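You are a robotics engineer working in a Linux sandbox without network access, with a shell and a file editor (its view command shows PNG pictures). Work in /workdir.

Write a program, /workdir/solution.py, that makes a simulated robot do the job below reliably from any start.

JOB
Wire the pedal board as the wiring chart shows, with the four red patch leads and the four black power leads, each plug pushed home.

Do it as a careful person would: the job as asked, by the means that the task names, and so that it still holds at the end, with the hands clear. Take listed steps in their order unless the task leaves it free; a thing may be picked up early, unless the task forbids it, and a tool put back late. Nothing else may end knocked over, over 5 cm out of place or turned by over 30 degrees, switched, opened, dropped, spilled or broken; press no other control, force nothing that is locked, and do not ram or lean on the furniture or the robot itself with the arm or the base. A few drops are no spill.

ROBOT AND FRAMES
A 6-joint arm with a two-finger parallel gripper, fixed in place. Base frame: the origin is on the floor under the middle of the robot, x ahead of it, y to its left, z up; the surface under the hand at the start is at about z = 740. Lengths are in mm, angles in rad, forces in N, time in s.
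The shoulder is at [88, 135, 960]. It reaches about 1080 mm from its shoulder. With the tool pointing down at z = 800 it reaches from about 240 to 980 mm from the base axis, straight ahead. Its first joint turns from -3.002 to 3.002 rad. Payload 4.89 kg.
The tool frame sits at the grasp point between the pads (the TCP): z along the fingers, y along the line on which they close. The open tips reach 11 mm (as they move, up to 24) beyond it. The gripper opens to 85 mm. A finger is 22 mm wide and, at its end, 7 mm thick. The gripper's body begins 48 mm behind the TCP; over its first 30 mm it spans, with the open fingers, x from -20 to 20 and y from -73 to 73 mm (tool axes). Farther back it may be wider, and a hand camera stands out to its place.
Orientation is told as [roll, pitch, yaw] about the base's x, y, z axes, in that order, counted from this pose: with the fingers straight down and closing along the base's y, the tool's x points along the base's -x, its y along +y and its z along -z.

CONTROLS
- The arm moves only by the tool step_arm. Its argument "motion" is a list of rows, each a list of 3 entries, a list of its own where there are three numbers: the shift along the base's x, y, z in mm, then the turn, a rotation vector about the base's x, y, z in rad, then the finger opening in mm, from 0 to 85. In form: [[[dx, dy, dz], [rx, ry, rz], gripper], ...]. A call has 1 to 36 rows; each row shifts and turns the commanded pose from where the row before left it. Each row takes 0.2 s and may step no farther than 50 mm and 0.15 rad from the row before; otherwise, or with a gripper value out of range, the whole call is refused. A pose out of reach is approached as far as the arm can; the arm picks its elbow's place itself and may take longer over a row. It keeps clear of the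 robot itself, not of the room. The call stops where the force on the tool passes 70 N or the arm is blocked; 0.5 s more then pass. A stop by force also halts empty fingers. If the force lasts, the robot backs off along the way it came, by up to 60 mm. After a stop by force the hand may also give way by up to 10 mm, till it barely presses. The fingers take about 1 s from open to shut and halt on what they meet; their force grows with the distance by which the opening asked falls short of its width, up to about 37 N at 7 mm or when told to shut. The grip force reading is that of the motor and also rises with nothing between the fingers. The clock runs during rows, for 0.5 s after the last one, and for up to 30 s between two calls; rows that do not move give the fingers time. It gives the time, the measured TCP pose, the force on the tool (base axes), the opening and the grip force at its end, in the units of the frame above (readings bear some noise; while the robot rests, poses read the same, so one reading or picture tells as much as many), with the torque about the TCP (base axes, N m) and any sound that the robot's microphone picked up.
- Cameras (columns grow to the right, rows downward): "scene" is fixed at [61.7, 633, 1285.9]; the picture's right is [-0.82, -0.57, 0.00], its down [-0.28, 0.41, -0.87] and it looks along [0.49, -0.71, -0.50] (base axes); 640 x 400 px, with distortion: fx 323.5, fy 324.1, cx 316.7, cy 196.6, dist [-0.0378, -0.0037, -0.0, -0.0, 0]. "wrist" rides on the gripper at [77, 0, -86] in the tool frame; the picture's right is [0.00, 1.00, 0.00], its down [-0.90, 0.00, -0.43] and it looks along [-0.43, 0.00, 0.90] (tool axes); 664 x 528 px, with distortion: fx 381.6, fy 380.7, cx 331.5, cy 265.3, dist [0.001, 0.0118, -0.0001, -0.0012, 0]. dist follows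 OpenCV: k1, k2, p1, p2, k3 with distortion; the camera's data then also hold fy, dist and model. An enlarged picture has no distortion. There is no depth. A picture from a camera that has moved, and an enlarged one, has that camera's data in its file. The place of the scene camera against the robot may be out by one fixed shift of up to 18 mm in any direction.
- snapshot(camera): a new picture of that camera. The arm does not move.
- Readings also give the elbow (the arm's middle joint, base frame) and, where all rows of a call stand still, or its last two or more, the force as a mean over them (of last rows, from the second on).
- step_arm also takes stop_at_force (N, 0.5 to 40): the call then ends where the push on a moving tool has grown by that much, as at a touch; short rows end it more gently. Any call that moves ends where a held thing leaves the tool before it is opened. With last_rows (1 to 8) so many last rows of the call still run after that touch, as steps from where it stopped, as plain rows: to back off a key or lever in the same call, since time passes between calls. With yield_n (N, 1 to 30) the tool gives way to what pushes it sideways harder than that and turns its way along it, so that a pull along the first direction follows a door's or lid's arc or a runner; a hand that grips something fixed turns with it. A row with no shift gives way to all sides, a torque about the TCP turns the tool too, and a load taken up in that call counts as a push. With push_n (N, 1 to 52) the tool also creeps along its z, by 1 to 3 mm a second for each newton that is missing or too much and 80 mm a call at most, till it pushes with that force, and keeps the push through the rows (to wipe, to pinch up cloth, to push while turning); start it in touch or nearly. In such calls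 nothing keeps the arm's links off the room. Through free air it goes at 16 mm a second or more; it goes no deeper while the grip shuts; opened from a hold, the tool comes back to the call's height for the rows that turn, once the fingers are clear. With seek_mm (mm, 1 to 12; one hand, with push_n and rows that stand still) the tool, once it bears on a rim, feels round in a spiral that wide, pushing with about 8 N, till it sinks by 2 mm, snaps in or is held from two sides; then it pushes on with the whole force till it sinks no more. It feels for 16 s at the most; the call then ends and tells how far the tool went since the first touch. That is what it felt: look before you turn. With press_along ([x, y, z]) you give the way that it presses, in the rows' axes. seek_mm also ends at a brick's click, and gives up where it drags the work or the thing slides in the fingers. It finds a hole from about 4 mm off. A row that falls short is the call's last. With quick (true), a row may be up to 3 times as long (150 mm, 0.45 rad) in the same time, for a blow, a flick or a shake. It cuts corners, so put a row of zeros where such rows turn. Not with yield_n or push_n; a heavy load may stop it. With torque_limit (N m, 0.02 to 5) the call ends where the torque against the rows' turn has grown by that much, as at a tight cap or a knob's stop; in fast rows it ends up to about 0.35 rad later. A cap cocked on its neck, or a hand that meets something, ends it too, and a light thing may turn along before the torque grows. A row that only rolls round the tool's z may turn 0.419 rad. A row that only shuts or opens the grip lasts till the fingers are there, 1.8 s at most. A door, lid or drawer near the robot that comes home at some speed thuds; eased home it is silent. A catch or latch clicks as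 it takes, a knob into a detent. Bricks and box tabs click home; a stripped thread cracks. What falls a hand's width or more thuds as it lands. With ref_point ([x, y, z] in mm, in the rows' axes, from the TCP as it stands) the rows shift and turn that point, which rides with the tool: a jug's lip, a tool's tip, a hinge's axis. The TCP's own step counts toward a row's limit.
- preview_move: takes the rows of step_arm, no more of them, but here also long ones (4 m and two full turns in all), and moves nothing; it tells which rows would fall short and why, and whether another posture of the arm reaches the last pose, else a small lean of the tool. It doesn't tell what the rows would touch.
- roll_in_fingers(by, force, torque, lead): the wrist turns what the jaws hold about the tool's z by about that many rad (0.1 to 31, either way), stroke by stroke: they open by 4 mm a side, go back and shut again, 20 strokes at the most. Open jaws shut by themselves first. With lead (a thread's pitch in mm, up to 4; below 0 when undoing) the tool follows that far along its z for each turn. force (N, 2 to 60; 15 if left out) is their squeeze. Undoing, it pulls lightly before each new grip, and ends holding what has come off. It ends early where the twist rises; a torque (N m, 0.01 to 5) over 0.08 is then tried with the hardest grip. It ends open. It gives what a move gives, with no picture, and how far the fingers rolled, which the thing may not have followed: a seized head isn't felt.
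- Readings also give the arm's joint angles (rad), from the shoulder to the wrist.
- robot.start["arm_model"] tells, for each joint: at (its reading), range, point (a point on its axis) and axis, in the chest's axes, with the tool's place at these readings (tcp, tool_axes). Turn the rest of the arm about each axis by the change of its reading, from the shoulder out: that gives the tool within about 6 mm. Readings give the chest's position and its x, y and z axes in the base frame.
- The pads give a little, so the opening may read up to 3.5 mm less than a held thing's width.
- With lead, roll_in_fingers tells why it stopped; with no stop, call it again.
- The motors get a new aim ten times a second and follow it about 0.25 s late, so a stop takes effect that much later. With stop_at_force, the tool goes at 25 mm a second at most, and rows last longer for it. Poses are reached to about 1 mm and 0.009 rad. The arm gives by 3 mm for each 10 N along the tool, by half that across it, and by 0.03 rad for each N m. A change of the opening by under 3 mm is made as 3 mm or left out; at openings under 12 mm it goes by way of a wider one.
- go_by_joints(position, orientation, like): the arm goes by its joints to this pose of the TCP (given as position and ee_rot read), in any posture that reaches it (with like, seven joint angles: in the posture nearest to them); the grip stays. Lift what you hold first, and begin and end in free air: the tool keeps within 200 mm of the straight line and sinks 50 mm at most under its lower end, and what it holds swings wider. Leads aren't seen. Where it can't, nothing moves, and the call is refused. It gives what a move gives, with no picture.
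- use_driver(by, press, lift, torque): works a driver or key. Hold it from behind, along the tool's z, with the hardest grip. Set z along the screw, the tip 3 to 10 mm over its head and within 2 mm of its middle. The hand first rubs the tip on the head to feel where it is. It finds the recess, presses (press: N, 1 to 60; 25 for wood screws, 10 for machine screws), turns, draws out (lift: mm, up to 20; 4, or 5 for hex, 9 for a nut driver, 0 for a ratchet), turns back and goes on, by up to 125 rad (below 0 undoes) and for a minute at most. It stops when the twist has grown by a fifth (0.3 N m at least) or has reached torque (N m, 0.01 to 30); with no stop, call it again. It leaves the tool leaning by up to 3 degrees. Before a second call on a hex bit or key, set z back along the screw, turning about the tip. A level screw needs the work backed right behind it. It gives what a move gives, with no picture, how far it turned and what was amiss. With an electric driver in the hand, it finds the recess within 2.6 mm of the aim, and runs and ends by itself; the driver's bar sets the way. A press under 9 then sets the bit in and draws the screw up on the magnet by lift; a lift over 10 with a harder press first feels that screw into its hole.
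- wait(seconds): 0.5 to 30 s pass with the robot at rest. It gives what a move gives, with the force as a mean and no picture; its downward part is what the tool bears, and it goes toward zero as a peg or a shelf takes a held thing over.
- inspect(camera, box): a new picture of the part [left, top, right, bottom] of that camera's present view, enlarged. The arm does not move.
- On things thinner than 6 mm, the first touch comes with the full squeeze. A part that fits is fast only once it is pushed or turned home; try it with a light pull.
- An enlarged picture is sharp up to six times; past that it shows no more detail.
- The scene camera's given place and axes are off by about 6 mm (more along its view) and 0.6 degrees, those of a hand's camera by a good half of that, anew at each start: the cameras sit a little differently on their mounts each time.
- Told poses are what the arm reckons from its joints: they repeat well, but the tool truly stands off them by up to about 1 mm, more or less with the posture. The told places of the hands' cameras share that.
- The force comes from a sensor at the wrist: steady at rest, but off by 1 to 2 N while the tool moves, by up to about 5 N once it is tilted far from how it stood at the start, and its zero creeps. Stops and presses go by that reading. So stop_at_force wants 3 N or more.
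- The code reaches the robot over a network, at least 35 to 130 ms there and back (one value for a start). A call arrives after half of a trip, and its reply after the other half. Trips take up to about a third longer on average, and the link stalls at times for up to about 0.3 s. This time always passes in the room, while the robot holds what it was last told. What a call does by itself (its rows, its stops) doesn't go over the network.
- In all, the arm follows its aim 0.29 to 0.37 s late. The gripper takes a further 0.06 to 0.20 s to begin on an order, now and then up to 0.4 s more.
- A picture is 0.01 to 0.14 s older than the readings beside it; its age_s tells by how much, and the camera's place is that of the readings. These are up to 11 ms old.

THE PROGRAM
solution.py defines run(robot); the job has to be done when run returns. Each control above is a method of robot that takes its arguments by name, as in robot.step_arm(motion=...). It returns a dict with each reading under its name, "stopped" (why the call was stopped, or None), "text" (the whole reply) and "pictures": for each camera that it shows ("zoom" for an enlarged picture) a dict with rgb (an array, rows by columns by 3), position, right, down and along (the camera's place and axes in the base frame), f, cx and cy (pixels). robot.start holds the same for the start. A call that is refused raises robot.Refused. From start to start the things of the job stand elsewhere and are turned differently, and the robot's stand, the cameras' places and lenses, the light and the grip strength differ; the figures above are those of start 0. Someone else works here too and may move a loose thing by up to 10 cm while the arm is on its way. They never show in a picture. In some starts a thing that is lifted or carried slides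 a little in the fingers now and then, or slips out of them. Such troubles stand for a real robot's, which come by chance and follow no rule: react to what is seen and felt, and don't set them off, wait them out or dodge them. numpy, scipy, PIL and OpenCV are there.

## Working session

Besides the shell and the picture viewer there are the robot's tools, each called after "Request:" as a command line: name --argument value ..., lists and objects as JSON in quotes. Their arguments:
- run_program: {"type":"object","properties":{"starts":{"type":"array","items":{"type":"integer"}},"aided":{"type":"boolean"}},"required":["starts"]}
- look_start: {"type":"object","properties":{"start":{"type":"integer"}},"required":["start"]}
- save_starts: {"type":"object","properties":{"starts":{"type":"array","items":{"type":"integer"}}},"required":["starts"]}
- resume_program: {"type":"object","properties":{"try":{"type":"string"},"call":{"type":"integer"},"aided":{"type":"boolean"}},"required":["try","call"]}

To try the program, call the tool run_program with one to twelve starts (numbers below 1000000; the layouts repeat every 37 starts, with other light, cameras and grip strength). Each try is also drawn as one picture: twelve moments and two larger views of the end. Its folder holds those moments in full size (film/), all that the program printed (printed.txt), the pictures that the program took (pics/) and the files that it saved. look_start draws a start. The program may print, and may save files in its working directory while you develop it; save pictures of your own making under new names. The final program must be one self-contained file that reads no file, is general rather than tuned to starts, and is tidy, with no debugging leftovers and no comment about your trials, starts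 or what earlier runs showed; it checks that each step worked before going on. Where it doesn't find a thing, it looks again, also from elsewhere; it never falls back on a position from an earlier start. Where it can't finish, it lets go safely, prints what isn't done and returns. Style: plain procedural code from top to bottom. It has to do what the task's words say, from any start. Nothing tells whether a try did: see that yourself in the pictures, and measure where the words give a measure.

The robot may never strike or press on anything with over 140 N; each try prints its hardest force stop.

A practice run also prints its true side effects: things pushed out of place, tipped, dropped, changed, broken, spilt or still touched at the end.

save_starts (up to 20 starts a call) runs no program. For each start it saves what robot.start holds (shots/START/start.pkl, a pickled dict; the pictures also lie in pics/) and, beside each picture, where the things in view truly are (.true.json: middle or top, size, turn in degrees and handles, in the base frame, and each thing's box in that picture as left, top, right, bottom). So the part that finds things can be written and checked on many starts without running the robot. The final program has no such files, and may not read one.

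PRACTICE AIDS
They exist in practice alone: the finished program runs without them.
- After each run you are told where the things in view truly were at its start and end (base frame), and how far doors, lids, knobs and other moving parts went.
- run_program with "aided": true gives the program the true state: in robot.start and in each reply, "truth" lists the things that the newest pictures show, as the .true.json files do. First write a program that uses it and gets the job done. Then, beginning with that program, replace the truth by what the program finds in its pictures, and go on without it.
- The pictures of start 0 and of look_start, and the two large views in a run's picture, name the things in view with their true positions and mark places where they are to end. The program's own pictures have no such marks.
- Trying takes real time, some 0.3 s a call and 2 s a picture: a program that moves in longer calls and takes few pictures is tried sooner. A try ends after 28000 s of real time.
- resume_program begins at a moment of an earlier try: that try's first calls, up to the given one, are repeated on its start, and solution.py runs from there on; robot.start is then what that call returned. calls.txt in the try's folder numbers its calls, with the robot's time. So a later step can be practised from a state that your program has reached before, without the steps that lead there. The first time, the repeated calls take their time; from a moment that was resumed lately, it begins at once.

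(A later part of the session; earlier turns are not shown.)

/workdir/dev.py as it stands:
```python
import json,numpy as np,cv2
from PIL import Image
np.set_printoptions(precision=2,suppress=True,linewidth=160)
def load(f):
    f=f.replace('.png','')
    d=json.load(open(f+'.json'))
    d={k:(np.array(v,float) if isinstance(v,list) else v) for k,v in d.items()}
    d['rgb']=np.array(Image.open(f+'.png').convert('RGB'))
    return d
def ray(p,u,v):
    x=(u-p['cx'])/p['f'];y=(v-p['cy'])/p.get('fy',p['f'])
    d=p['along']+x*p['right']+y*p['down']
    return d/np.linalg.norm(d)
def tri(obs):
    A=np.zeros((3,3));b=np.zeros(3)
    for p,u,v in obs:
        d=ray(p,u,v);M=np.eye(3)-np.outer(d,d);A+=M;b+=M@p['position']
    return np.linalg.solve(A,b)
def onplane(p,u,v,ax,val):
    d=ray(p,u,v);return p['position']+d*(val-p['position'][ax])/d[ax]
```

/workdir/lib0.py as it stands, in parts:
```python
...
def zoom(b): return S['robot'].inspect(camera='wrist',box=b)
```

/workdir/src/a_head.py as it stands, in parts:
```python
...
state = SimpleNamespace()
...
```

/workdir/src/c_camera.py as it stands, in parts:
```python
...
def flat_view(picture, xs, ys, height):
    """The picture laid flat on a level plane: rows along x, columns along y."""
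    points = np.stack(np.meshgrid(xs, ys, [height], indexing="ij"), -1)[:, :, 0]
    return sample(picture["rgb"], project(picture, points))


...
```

Request:
run_program --starts '[0,1,2,3,4,5,6,7,8,9]' --aided true

```text
start 0: the program ran to its end; ended at 34 s after 26 calls; force stops 0; side effects: none; picture: runs/007_start0/film.png
truly, at the start (base frame, mm): red patch lead middle [440.0, -735.0, 743.0]; red patch plug middle [542.0, -754.0, 747.0], turned -89.0 degrees; red patch plug middle [541.0, -712.0, 747.0], turned -89.0 degrees; black power lead middle [515.0, -656.0, 742.0]; black power lead middle [521.0, -579.0, 742.0]; black power plug middle [620.0, -588.0, 746.0], turned -83.0 degrees; red patch lead middle [475.0, -483.0, 743.0]; red patch plug middle [577.0, -497.0, 747.0], turned -86.0 degrees; red patch plug middle [575.0, -455.0, 747.0], turned -86.0 degrees; black power lead middle [502.0, -411.0, 742.0]; black power plug middle [601.0, -418.0, 746.0], turned -82.0 degrees; black power plug middle [595.0, -376.0, 746.0], turned -82.0 degrees; red patch lead middle [520.0, -304.0, 743.0]; red patch plug middle [619.0, -336.0, 747.0], turned -96.0 degrees; red patch plug middle [623.0, -294.0, 747.0], turned -96.0 degrees; black power lead middle [499.0, -220.0, 742.0]
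truly, at the end (base frame, mm): red patch lead middle [440.0, -735.0, 743.0]; red patch plug middle [542.0, -754.0, 747.0], turned -89.0 degrees; red patch plug middle [541.0, -712.0, 747.0], turned -89.0 degrees; black power lead middle [515.0, -656.0, 742.0]; black power plug middle [612.0, -673.0, 746.0], turned -88.0 degrees; black power plug middle [611.0, -631.0, 746.0], turned -88.0 degrees; black power lead middle [521.0, -579.0, 742.0]; black power plug middle [620.0, -588.0, 746.0], turned -83.0 degrees; black power plug middle [615.0, -546.0, 746.0], turned -83.0 degrees; red patch lead middle [475.0, -483.0, 743.0]; red patch plug middle [577.0, -497.0, 747.0], turned -86.0 degrees; red patch plug middle [575.0, -455.0, 747.0], turned -86.0 degrees; black power lead middle [502.0, -411.0, 742.0]; black power plug middle [601.0, -418.0, 746.0], turned -82.0 degrees; black power plug middle [595.0, -376.0, 746.0], turned -82.0 degrees; red patch lead middle [520.0, -304.0, 743.0]
rough [ 686.64140849 -493.33891351  740.        ] -0.039142633393301894
fine [ 686.42983573 -497.79552001  740.52094242] -0.0408637826449945 [-1.32649164e+00  5.03599812e-01 -5.06480367e+00  1.28324572e-03
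 -7.63231079e-04 -7.24945428e-04]

start 1: the program ran to its end; ended at 34 s after 26 calls; force stops 0; side effects: none; picture: runs/007_start1/film.png
truly, at the start (base frame, mm): red patch lead middle [525.0, -763.0, 743.0]; red patch plug middle [629.0, -762.0, 747.0], turned -78.0 degrees; red patch plug middle [620.0, -721.0, 747.0], turned -78.0 degrees; black power lead middle [499.0, -590.0, 743.0]; black power plug middle [580.0, -648.0, 746.0], turned -114.0 degrees; black power plug middle [595.0, -609.0, 746.0], turned -112.0 degrees; black power lead middle [567.0, -569.0, 742.0]; black power plug middle [665.0, -586.0, 746.0], turned -87.0 degrees; black power plug middle [662.0, -544.0, 746.0], turned -87.0 degrees; red patch lead middle [552.0, -450.0, 743.0]; red patch plug middle [646.0, -492.0, 747.0], turned -102.0 degrees; red patch plug middle [655.0, -451.0, 747.0], turned -102.0 degrees; black power lead middle [572.0, -385.0, 742.0]; black power plug middle [667.0, -413.0, 746.0], turned -95.0 degrees; black power plug middle [670.0, -372.0, 746.0], turned -95.0 degrees; red patch lead middle [517.0, -293.0, 743.0]
truly, at the end (base frame, mm): red patch lead middle [525.0, -763.0, 743.0]; red patch plug middle [629.0, -762.0, 747.0], turned -78.0 degrees; red patch plug middle [620.0, -721.0, 747.0], turned -78.0 degrees; black power lead middle [499.0, -590.0, 743.0]; black power plug middle [580.0, -648.0, 746.0], turned -114.0 degrees; black power plug middle [595.0, -609.0, 746.0], turned -112.0 degrees; black power lead middle [567.0, -569.0, 742.0]; black power plug middle [665.0, -586.0, 746.0], turned -87.0 degrees; black power plug middle [662.0, -544.0, 746.0], turned -87.0 degrees; red patch lead middle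 [552.0, -450.0, 743.0]; red patch plug middle [646.0, -492.0, 747.0], turned -102.0 degrees; red patch plug middle [655.0, -451.0, 747.0], turned -102.0 degrees; black power lead middle [572.0, -385.0, 742.0]; black power plug middle [667.0, -413.0, 746.0], turned -95.0 degrees; black power plug middle [670.0, -372.0, 746.0], turned -95.0 degrees; red patch lead middle [517.0, -293.0, 743.0]
rough [ 724.16235763 -494.80001975  740.        ] -0.07552698686466693
fine [ 722.63759968 -492.78876398  739.13554068] -0.02402872601631827 [ 1.26076907 -1.64507523 -4.25350451 -0.00483585  0.0068253  -0.00566298]

start 2: the program ran to its end; ended at 32 s after 26 calls; force stops 0; side effects: none; picture: runs/007_start2/film.png
truly, at the start (base frame, mm): red patch lead middle [566.0, -719.0, 743.0]; red patch plug middle [669.0, -732.0, 747.0], turned -86.0 degrees; red patch plug middle [666.0, -691.0, 747.0], turned -86.0 degrees; black power lead middle [524.0, -631.0, 742.0]; black power plug middle [619.0, -657.0, 746.0], turned -93.0 degrees; black power plug middle [621.0, -615.0, 746.0], turned -93.0 degrees; black power lead middle [593.0, -587.0, 742.0]; black power plug middle [691.0, -611.0, 746.0], turned -85.0 degrees; black power plug middle [687.0, -569.0, 746.0], turned -85.0 degrees; red patch lead middle [544.0, -453.0, 743.0]; red patch plug middle [639.0, -495.0, 747.0], turned -102.0 degrees; red patch plug middle [648.0, -454.0, 747.0], turned -102.0 degrees; black power lead middle [565.0, -389.0, 742.0]; black power plug middle [662.0, -410.0, 746.0], turned -90.0 degrees; black power plug middle [662.0, -368.0, 746.0], turned -90.0 degrees; red patch lead middle [522.0, -319.0, 743.0]
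truly, at the end (base frame, mm): red patch lead middle [566.0, -719.0, 743.0]; red patch plug middle [669.0, -732.0, 747.0], turned -86.0 degrees; red patch plug middle [666.0, -691.0, 747.0], turned -86.0 degrees; black power lead middle [524.0, -631.0, 742.0]; black power plug middle [619.0, -657.0, 746.0], turned -93.0 degrees; black power plug middle [621.0, -615.0, 746.0], turned -93.0 degrees; black power lead middle [593.0, -587.0, 742.0]; black power plug middle [691.0, -611.0, 746.0], turned -85.0 degrees; black power plug middle [687.0, -569.0, 746.0], turned -85.0 degrees; red patch lead middle [544.0, -453.0, 743.0]; red patch plug middle [639.0, -495.0, 747.0], turned -102.0 degrees; red patch plug middle [648.0, -454.0, 747.0], turned -102.0 degrees; black power lead middle [565.0, -389.0, 742.0]; black power plug middle [662.0, -410.0, 746.0], turned -90.0 degrees; black power plug middle [662.0, -368.0, 746.0], turned -90.0 degrees; red patch lead middle [522.0, -319.0, 743.0]
rough [ 729.02487952 -484.50971948  740.        ] 0.02120915006544012
fine [ 735.59217543 -487.0670102   741.04803573] 0.007194173129896235 [-8.83901945e-01 -3.28099149e-01 -6.53418787e+00 -6.22661038e-03
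  2.27612886e-04  2.96300109e-03]

start 3: the program ran to its end; ended at 34 s after 26 calls; force stops 0; side effects: none; picture: runs/007_start3/film.png
truly, at the start (base frame, mm): red patch lead middle [459.0, -781.0, 743.0]; red patch plug middle [557.0, -747.0, 747.0], turned -59.0 degrees; red patch plug middle [535.0, -711.0, 747.0], turned -59.0 degrees; black power lead middle [462.0, -611.0, 743.0]; black power plug middle [565.0, -594.0, 746.0], turned -90.0 degrees; black power lead middle [521.0, -606.0, 742.0]; black power plug middle [620.0, -623.0, 746.0], turned -88.0 degrees; black power plug middle [616.0, -581.0, 746.0], turned -89.0 degrees; red patch lead middle [467.0, -464.0, 743.0]; red patch plug middle [566.0, -495.0, 747.0], turned -96.0 degrees; red patch plug middle [570.0, -454.0, 747.0], turned -96.0 degrees; black power lead middle [508.0, -390.0, 742.0]; black power plug middle [606.0, -408.0, 746.0], turned -89.0 degrees; black power plug middle [605.0, -366.0, 746.0], turned -89.0 degrees; red patch lead middle [455.0, -315.0, 743.0]; red patch plug middle [556.0, -337.0, 747.0], turned -91.0 degrees
truly, at the end (base frame, mm): red patch lead middle [459.0, -781.0, 743.0]; red patch plug middle [557.0, -747.0, 747.0], turned -59.0 degrees; red patch plug middle [535.0, -711.0, 747.0], turned -59.0 degrees; black power lead middle [462.0, -611.0, 743.0]; black power plug middle [553.0, -633.0, 746.0], turned -85.0 degrees; black power plug middle [565.0, -594.0, 746.0], turned -90.0 degrees; black power lead middle [521.0, -606.0, 742.0]; black power plug middle [620.0, -623.0, 746.0], turned -88.0 degrees; black power plug middle [616.0, -581.0, 746.0], turned -89.0 degrees; red patch lead middle [467.0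, -464.0, 743.0]; red patch plug middle [566.0, -495.0, 747.0], turned -96.0 degrees; red patch plug middle [570.0, -454.0, 747.0], turned -96.0 degrees; black power lead middle [508.0, -390.0, 742.0]; black power plug middle [606.0, -408.0, 746.0], turned -89.0 degrees; black power plug middle [605.0, -366.0, 746.0], turned -89.0 degrees; red patch lead middle [455.0, -315.0, 743.0]
rough [ 692.18586548 -479.0539217   740.        ] 0.059553000836360705
fine [ 693.47971777 -477.07695274  739.85624463] 0.042897370731776595 [-9.41655509e-01  1.58042632e+00  2.18224137e+00 -6.39658971e-06
  3.69589100e-03  1.23683453e-03]

start 4: the program ran to its end; ended at 32 s after 26 calls; force stops 0; side effects: none; picture: runs/007_start4/film.png
truly, at the start (base frame, mm): red patch lead middle [481.0, -790.0, 743.0]; red patch plug middle [581.0, -762.0, 747.0], turned -63.0 degrees; red patch plug middle [562.0, -725.0, 747.0], turned -63.0 degrees; black power lead middle [423.0, -575.0, 742.0]; black power plug middle [519.0, -600.0, 746.0], turned -92.0 degrees; black power plug middle [521.0, -558.0, 746.0], turned -92.0 degrees; black power lead middle [562.0, -625.0, 742.0]; black power plug middle [661.0, -627.0, 746.0], turned -79.0 degrees; black power plug middle [653.0, -586.0, 746.0], turned -79.0 degrees; red patch lead middle [504.0, -471.0, 743.0]; red patch plug middle [605.0, -490.0, 747.0], turned -89.0 degrees; red patch plug middle [605.0, -449.0, 747.0], turned -89.0 degrees; black power lead middle [533.0, -331.0, 742.0]; black power plug middle [623.0, -373.0, 746.0], turned -102.0 degrees; black power plug middle [632.0, -332.0, 746.0], turned -102.0 degrees; red patch lead middle [453.0, -309.0, 745.0]
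truly, at the end (base frame, mm): red patch lead middle [481.0, -790.0, 743.0]; red patch plug middle [581.0, -762.0, 747.0], turned -63.0 degrees; red patch plug middle [562.0, -725.0, 747.0], turned -63.0 degrees; black power lead middle [423.0, -575.0, 742.0]; black power plug middle [519.0, -600.0, 746.0], turned -92.0 degrees; black power plug middle [521.0, -558.0, 746.0], turned -92.0 degrees; black power lead middle [562.0, -625.0, 742.0]; black power plug middle [661.0, -627.0, 746.0], turned -79.0 degrees; black power plug middle [653.0, -586.0, 746.0], turned -79.0 degrees; red patch lead middle [504.0, -471.0, 743.0]; red patch plug middle [605.0, -490.0, 747.0], turned -89.0 degrees; red patch plug middle [605.0, -449.0, 747.0], turned -89.0 degrees; black power lead middle [533.0, -331.0, 742.0]; black power plug middle [623.0, -373.0, 746.0], turned -102.0 degrees; black power plug middle [632.0, -332.0, 746.0], turned -102.0 degrees; red patch lead middle [453.0, -309.0, 745.0]
rough [ 703.6375591  -476.29376474  740.        ] 0.03199870521898961
fine [ 702.51687248 -472.36436982  739.34514904] 0.005608771738389927 [ 9.88831597e-01 -1.64712760e+00  5.63364293e-01 -8.76752695e-04
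  5.60869687e-04  1.56469288e-03]

start 5: the program ran to its end; ended at 33 s after 26 calls; force stops 0; side effects: none; picture: runs/007_start5/film.png
truly, at the start (base frame, mm): red patch lead middle [499.0, -690.0, 743.0]; red patch plug middle [603.0, -695.0, 747.0], turned -81.0 degrees; red patch plug middle [596.0, -653.0, 747.0], turned -81.0 degrees; black power lead middle [440.0, -571.0, 742.0]; black power plug middle [534.0, -599.0, 746.0], turned -95.0 degrees; black power plug middle [538.0, -558.0, 746.0], turned -95.0 degrees; black power lead middle [519.0, -528.0, 742.0]; black power plug middle [616.0, -552.0, 746.0], turned -89.0 degrees; black power plug middle [615.0, -510.0, 746.0], turned -89.0 degrees; red patch lead middle [487.0, -407.0, 743.0]; red patch plug middle [586.0, -436.0, 747.0], turned -94.0 degrees; red patch plug middle [590.0, -394.0, 747.0], turned -94.0 degrees; black power lead middle [502.0, -350.0, 742.0]; black power plug middle [601.0, -359.0, 746.0], turned -83.0 degrees; black power plug middle [596.0, -318.0, 746.0], turned -83.0 degrees; red patch lead middle [467.0, -246.0, 744.0]
truly, at the end (base frame, mm): red patch lead middle [499.0, -690.0, 743.0]; red patch plug middle [603.0, -695.0, 747.0], turned -81.0 degrees; red patch plug middle [596.0, -653.0, 747.0], turned -81.0 degrees; black power lead middle [440.0, -571.0, 742.0]; black power plug middle [534.0, -599.0, 746.0], turned -95.0 degrees; black power plug middle [538.0, -558.0, 746.0], turned -95.0 degrees; black power lead middle [519.0, -528.0, 742.0]; black power plug middle [616.0, -552.0, 746.0], turned -89.0 degrees; black power plug middle [615.0, -510.0, 746.0], turned -89.0 degrees; red patch lead middle [487.0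, -407.0, 743.0]; red patch plug middle [586.0, -436.0, 747.0], turned -94.0 degrees; red patch plug middle [590.0, -394.0, 747.0], turned -94.0 degrees; black power lead middle [502.0, -350.0, 742.0]; black power plug middle [601.0, -359.0, 746.0], turned -83.0 degrees; black power plug middle [596.0, -318.0, 746.0], turned -83.0 degrees; red patch lead middle [467.0, -246.0, 744.0]
rough [ 664.65844507 -447.92953085  740.        ] 0.035289726900545805
fine [ 669.21424674 -445.03059046  740.50270708] 0.010345684231468148 [ 6.86634158e-01  5.67218676e-01 -1.71036753e+00 -4.46526300e-03
 -9.98405821e-04  6.42887308e-03]

start 6: the program ran to its end; ended at 34 s after 26 calls; force stops 0; side effects: none; picture: runs/007_start6/film.png
truly, at the start (base frame, mm): red patch lead middle [503.0, -703.0, 745.0]; red patch plug middle [580.0, -774.0, 747.0], turned -121.0 degrees; red patch plug middle [600.0, -738.0, 747.0], turned -121.0 degrees; black power lead middle [468.0, -660.0, 742.0]; black power plug middle [566.0, -676.0, 746.0], turned -94.0 degrees; black power plug middle [564.0, -638.0, 746.0], turned -88.0 degrees; black power lead middle [510.0, -593.0, 742.0]; black power plug middle [609.0, -591.0, 746.0], turned -76.0 degrees; black power plug middle [600.0, -550.0, 746.0], turned -76.0 degrees; red patch lead middle [490.0, -465.0, 743.0]; red patch plug middle [588.0, -498.0, 747.0], turned -97.0 degrees; red patch plug middle [593.0, -456.0, 747.0], turned -97.0 degrees; black power lead middle [508.0, -380.0, 742.0]; black power plug middle [606.0, -398.0, 746.0], turned -88.0 degrees; black power plug middle [604.0, -356.0, 746.0], turned -88.0 degrees; red patch lead middle [500.0, -302.0, 743.0]
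truly, at the end (base frame, mm): red patch lead middle [503.0, -703.0, 745.0]; red patch plug middle [580.0, -774.0, 747.0], turned -121.0 degrees; red patch plug middle [600.0, -738.0, 747.0], turned -121.0 degrees; black power lead middle [468.0, -660.0, 742.0]; black power plug middle [566.0, -676.0, 746.0], turned -94.0 degrees; black power plug middle [564.0, -638.0, 746.0], turned -88.0 degrees; black power lead middle [510.0, -593.0, 742.0]; black power plug middle [609.0, -591.0, 746.0], turned -76.0 degrees; black power plug middle [600.0, -550.0, 746.0], turned -76.0 degrees; red patch lead middle [490.0, -465.0, 743.0]; red patch plug middle [588.0, -498.0, 747.0], turned -97.0 degrees; red patch plug middle [593.0, -456.0, 747.0], turned -97.0 degrees; black power lead middle [508.0, -380.0, 742.0]; black power plug middle [606.0, -398.0, 746.0], turned -88.0 degrees; black power plug middle [604.0, -356.0, 746.0], turned -88.0 degrees; red patch lead middle [500.0, -302.0, 743.0]
rough [ 663.28900103 -490.29765195  740.        ] -0.024054471533839095
fine [ 671.68558671 -490.46185167  738.99225768] -0.03018771099790067 [-1.97673772e+00  2.09951626e+00  3.87640668e+00 -9.95337057e-03
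  4.68609695e-03 -2.07315862e-03]

start 7: the program ran to its end; ended at 33 s after 26 calls; force stops 0; side effects: none; picture: runs/007_start7/film.png
truly, at the start (base frame, mm): red patch lead middle [454.0, -697.0, 743.0]; red patch plug middle [550.0, -737.0, 747.0], turned -101.0 degrees; red patch plug middle [558.0, -695.0, 747.0], turned -101.0 degrees; black power lead middle [448.0, -598.0, 742.0]; black power plug middle [541.0, -632.0, 746.0], turned -98.0 degrees; black power plug middle [547.0, -590.0, 746.0], turned -98.0 degrees; black power lead middle [531.0, -569.0, 742.0]; black power plug middle [625.0, -607.0, 746.0], turned -79.0 degrees; black power plug middle [617.0, -566.0, 746.0], turned -79.0 degrees; red patch lead middle [475.0, -500.0, 743.0]; red patch plug middle [579.0, -495.0, 747.0], turned -75.0 degrees; red patch plug middle [568.0, -455.0, 747.0], turned -75.0 degrees; black power lead middle [488.0, -404.0, 742.0]; black power plug middle [587.0, -404.0, 746.0], turned -78.0 degrees; black power plug middle [578.0, -363.0, 746.0], turned -78.0 degrees; red patch lead middle [490.0, -306.0, 743.0]
truly, at the end (base frame, mm): red patch lead middle [454.0, -697.0, 743.0]; red patch plug middle [550.0, -737.0, 747.0], turned -101.0 degrees; red patch plug middle [558.0, -695.0, 747.0], turned -101.0 degrees; black power lead middle [448.0, -598.0, 742.0]; black power plug middle [541.0, -632.0, 746.0], turned -98.0 degrees; black power plug middle [547.0, -590.0, 746.0], turned -98.0 degrees; black power lead middle [531.0, -569.0, 742.0]; black power plug middle [625.0, -607.0, 746.0], turned -79.0 degrees; black power plug middle [617.0, -566.0, 746.0], turned -79.0 degrees; red patch lead middle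 [475.0, -500.0, 743.0]; red patch plug middle [579.0, -495.0, 747.0], turned -75.0 degrees; red patch plug middle [568.0, -455.0, 747.0], turned -75.0 degrees; black power lead middle [488.0, -404.0, 742.0]; black power plug middle [587.0, -404.0, 746.0], turned -78.0 degrees; black power plug middle [578.0, -363.0, 746.0], turned -78.0 degrees; red patch lead middle [490.0, -306.0, 743.0]
rough [ 669.43019167 -481.45701983  740.        ] -0.01652101480758685
fine [ 669.54117814 -480.91459486  739.63937521] -0.024682223435029887 [-1.65894330e+00 -8.02975861e-01 -2.10683294e+00 -2.28550962e-03
  1.94350357e-03  1.85428518e-03]

start 8: the program ran to its end; ended at 35 s after 26 calls; force stops 0; side effects: none; picture: runs/007_start8/film.png
truly, at the start (base frame, mm): red patch lead middle [514.0, -811.0, 743.0]; red patch plug middle [614.0, -782.0, 747.0], turned -60.0 degrees; red patch plug middle [593.0, -745.0, 747.0], turned -60.0 degrees; black power lead middle [539.0, -668.0, 742.0]; black power plug middle [637.0, -678.0, 746.0], turned -84.0 degrees; black power plug middle [633.0, -636.0, 746.0], turned -84.0 degrees; black power lead middle [530.0, -531.0, 742.0]; black power plug middle [622.0, -567.0, 746.0], turned -102.0 degrees; black power plug middle [629.0, -527.0, 746.0], turned -99.0 degrees; red patch lead middle [481.0, -472.0, 743.0]; red patch plug middle [583.0, -492.0, 747.0], turned -91.0 degrees; red patch plug middle [582.0, -450.0, 747.0], turned -89.0 degrees; black power lead middle [527.0, -389.0, 742.0]; black power plug middle [624.0, -409.0, 746.0], turned -90.0 degrees; black power plug middle [624.0, -367.0, 746.0], turned -90.0 degrees; red patch lead middle [516.0, -312.0, 743.0]
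truly, at the end (base frame, mm): red patch lead middle [514.0, -811.0, 743.0]; red patch plug middle [614.0, -782.0, 747.0], turned -60.0 degrees; red patch plug middle [593.0, -745.0, 747.0], turned -60.0 degrees; black power lead middle [539.0, -668.0, 742.0]; black power plug middle [637.0, -678.0, 746.0], turned -84.0 degrees; black power plug middle [633.0, -636.0, 746.0], turned -84.0 degrees; black power lead middle [530.0, -531.0, 742.0]; black power plug middle [622.0, -567.0, 746.0], turned -102.0 degrees; black power plug middle [629.0, -527.0, 746.0], turned -99.0 degrees; red patch lead middle [481.0, -472.0, 743.0]; red patch plug middle [583.0, -492.0, 747.0], turned -91.0 degrees; red patch plug middle [582.0, -450.0, 747.0], turned -89.0 degrees; black power lead middle [527.0, -389.0, 742.0]; black power plug middle [624.0, -409.0, 746.0], turned -90.0 degrees; black power plug middle [624.0, -367.0, 746.0], turned -90.0 degrees; red patch lead middle [516.0, -312.0, 743.0]
rough [ 688.17248275 -495.53729944  740.        ] 0.041536471293544465
fine [ 690.84469906 -498.80434461  740.99321877] 0.035803055347063205 [ 1.04313523 -1.10587926 -2.02898585 -0.00757284 -0.00571274 -0.00221728]

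start 9: the program ran to its end; ended at 35 s after 26 calls; force stops 0; side effects: none; picture: runs/007_start9/film.png
truly, at the start (base frame, mm): red patch lead middle [520.0, -760.0, 743.0]; red patch plug middle [623.0, -759.0, 747.0], turned -77.0 degrees; red patch plug middle [614.0, -718.0, 747.0], turned -78.0 degrees; black power lead middle [561.0, -638.0, 742.0]; black power plug middle [659.0, -652.0, 746.0], turned -86.0 degrees; black power plug middle [656.0, -610.0, 746.0], turned -86.0 degrees; black power lead middle [510.0, -560.0, 742.0]; black power plug middle [609.0, -571.0, 746.0], turned -84.0 degrees; black power plug middle [604.0, -529.0, 746.0], turned -84.0 degrees; red patch lead middle [542.0, -456.0, 743.0]; red patch plug middle [642.0, -482.0, 747.0], turned -93.0 degrees; red patch plug middle [644.0, -440.0, 747.0], turned -93.0 degrees; black power lead middle [562.0, -387.0, 742.0]; black power plug middle [661.0, -400.0, 746.0], turned -85.0 degrees; black power plug middle [657.0, -359.0, 746.0], turned -85.0 degrees; red patch lead middle [518.0, -296.0, 743.0]
truly, at the end (base frame, mm): red patch lead middle [520.0, -760.0, 743.0]; red patch plug middle [623.0, -759.0, 747.0], turned -77.0 degrees; red patch plug middle [614.0, -718.0, 747.0], turned -78.0 degrees; black power lead middle [561.0, -638.0, 742.0]; black power plug middle [659.0, -652.0, 746.0], turned -86.0 degrees; black power plug middle [656.0, -610.0, 746.0], turned -86.0 degrees; black power lead middle [510.0, -560.0, 742.0]; black power plug middle [609.0, -571.0, 746.0], turned -84.0 degrees; black power plug middle [604.0, -529.0, 746.0], turned -84.0 degrees; red patch lead middle [542.0, -456.0, 743.0]; red patch plug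 middle [642.0, -482.0, 747.0], turned -93.0 degrees; red patch plug middle [644.0, -440.0, 747.0], turned -93.0 degrees; black power lead middle [562.0, -387.0, 742.0]; black power plug middle [661.0, -400.0, 746.0], turned -85.0 degrees; black power plug middle [657.0, -359.0, 746.0], turned -85.0 degrees; red patch lead middle [518.0, -296.0, 743.0]
rough [ 728.26951435 -508.93894565  740.        ] -0.0038737240752949992
fine [ 728.22809645 -510.49310341  740.64910806] 0.017142993802629767 [ 2.61326818e+00 -1.43217503e+00 -5.59938735e+00  1.47224960e-03
  4.98466644e-04 -3.10443177e-03]
```

```bash
cd /workdir; ls runs/007_start0 runs/007_start0/pics | tr '\n' ' '; cat > dev2.py <<'E'
import glob,pickle,sys,os,time
from dev import load,Image,json
exec(''.join(open(f).read() for f in sorted(glob.glob('/workdir/src/[a-y]_*.py'))))
np.set_printoptions(precision=2,suppress=True,linewidth=160)
def setcal(d):
    state.origin,state.axes,state.mount=pickle.load(open(d+'/cal.pkl','rb'))
def tile(ims,cols,out):
    h=max(i.shape[0] for i in ims);w=max(i.shape[1] for i in ims)
    M=np.zeros((h*((len(ims)+cols-1)//cols),w*cols,3),np.uint8)
    for k,i in enumerate(ims):
        if i.ndim==2:i=np.dstack([i]*3)
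        M[h*(k//cols):h*(k//cols)+i.shape[0],w*(k%cols):w*(k%cols)+i.shape[1]]=np.clip(i,0,255)
    Image.fromarray(M).save(out)
E
python - <<'E'
exec(open('dev2.py').read())
ims=[];ch=[]
for s in range(10):
    d=f'runs/007_start{s}';setcal(d)
    z=[load(f) for f in sorted(glob.glob(d+'/pics/*zoom.png'))]
    xs=np.arange(-360,20,1.);ys=np.arange(-420,520,1.)
    a,b=[flat_view(p,xs,ys,5) for p in z]
    ims.append(np.where((ys<45)[None,:,None],a,b)[::-1,::-1])
    ch.append(load(sorted(glob.glob(d+'/pics/*wrist.png'))[-2])['rgb'][::-1,::-1][80:400,130:530])
tile(ims,2,'pics/a.png');tile(ch,5,'pics/b.png')
E
```

```text
runs/007_start0: cal.pkl calls.txt film film.png pics printed.txt solution.py  runs/007_start0/pics: 000_scene.json 000_scene.png 000_wrist.json 000_wrist.png 002_wrist.json 002_wrist.png 005_wrist.json 005_wrist.png 007_wrist.json 007_wrist.png 009_wrist.json 009_wrist.png 012_wrist.json 012_wrist.png 014_wrist.json 014_wrist.png 016_wrist.json 016_wrist.png 019_wrist.json 019_wrist.png 021_wrist.json 021_wrist.png 023_wrist.json 023_wrist.png 026_wrist.json 026_wrist.png 028_wrist.json 028_wrist.png 029_zoom.json 029_zoom.png 030_zoom.json 030_zoom.png 
```

View /workdir/pics/a.png

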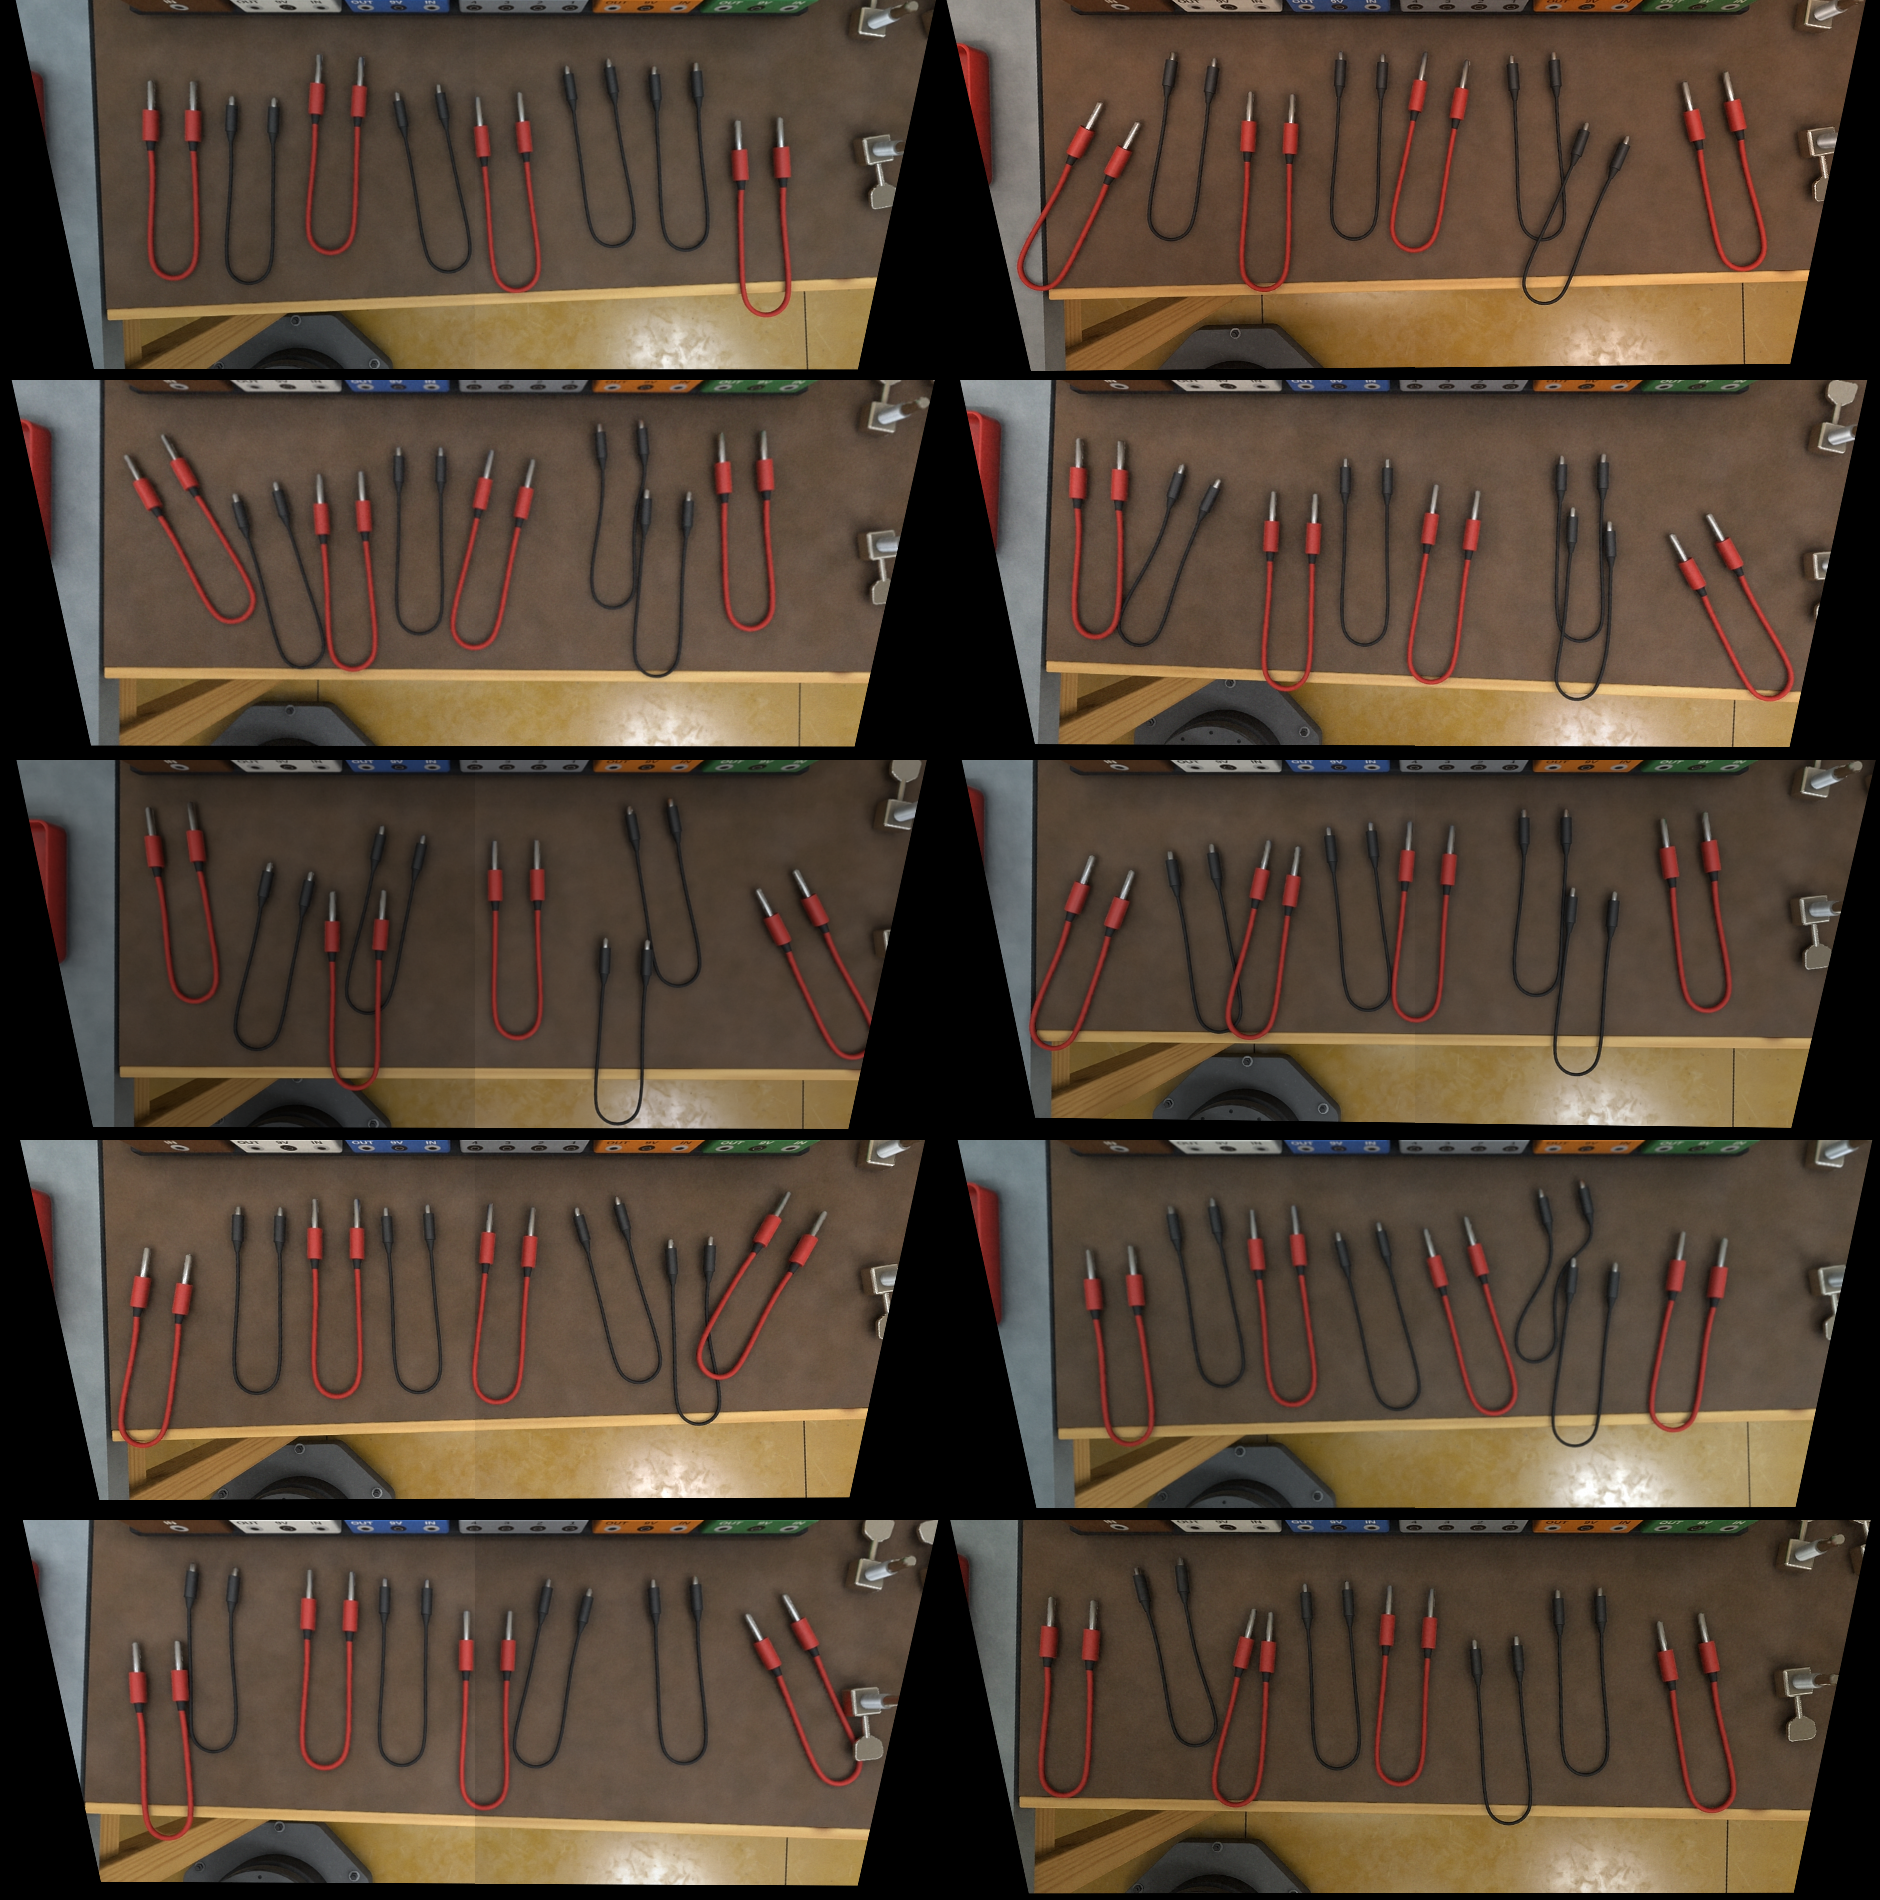

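View /workdir/pics/b.png

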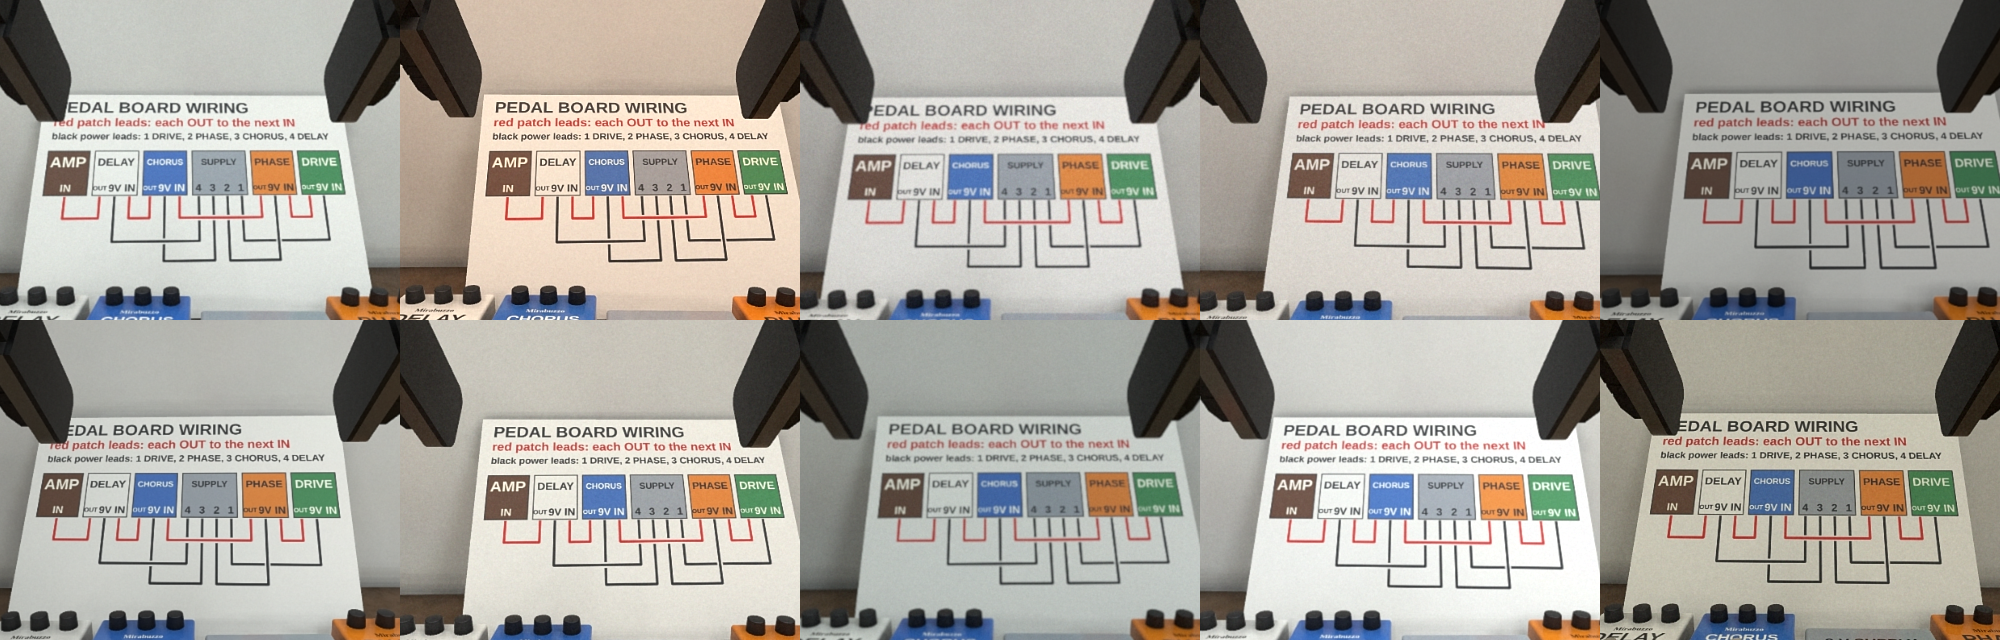

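```bash
cd /workdir; cat > t1.py <<'E'
exec(open('dev2.py').read())
ims=[]
for s in (1,3,4,7):
    d=f'runs/007_start{s}';setcal(d)
    z=[load(f) for f in sorted(glob.glob(d+'/pics/*zoom.png'))]
    xs=np.arange(-360,20,1.);ys=np.arange(-420,520,1.)
    vs=[]
    for p in z:
        b=flat_view(p,np.arange(-240,-30,3.),np.arange(-300,330,3.),0).reshape(-1,3);b=np.median(b[b.min(1)>0],0);print(b)
        vs.append(flat_view(p,xs,ys,5)/b)
    v=np.where((ys<45)[None,:,None],*vs)[::-1,::-1]
    v=cv2.GaussianBlur(v,(0,0),.7)+.02
    L=np.log(v)
    grey=L[...,2]-L[...,0];red=L[...,0]-L[...,1]
    ims+= [grey*400+50,-L[...,0]*200+50]
tile(ims,2,'pics/a.png')
E
python t1.py
```

```text
[101.08  73.6   55.94]
[96.15 70.04 53.38]
[103.9   81.77  66.11]
[98.25 77.11 62.63]
[74.41 60.5  48.98]
[64.42 51.81 41.81]
[84.43 71.09 58.73]
[78.33 65.38 53.34]
```

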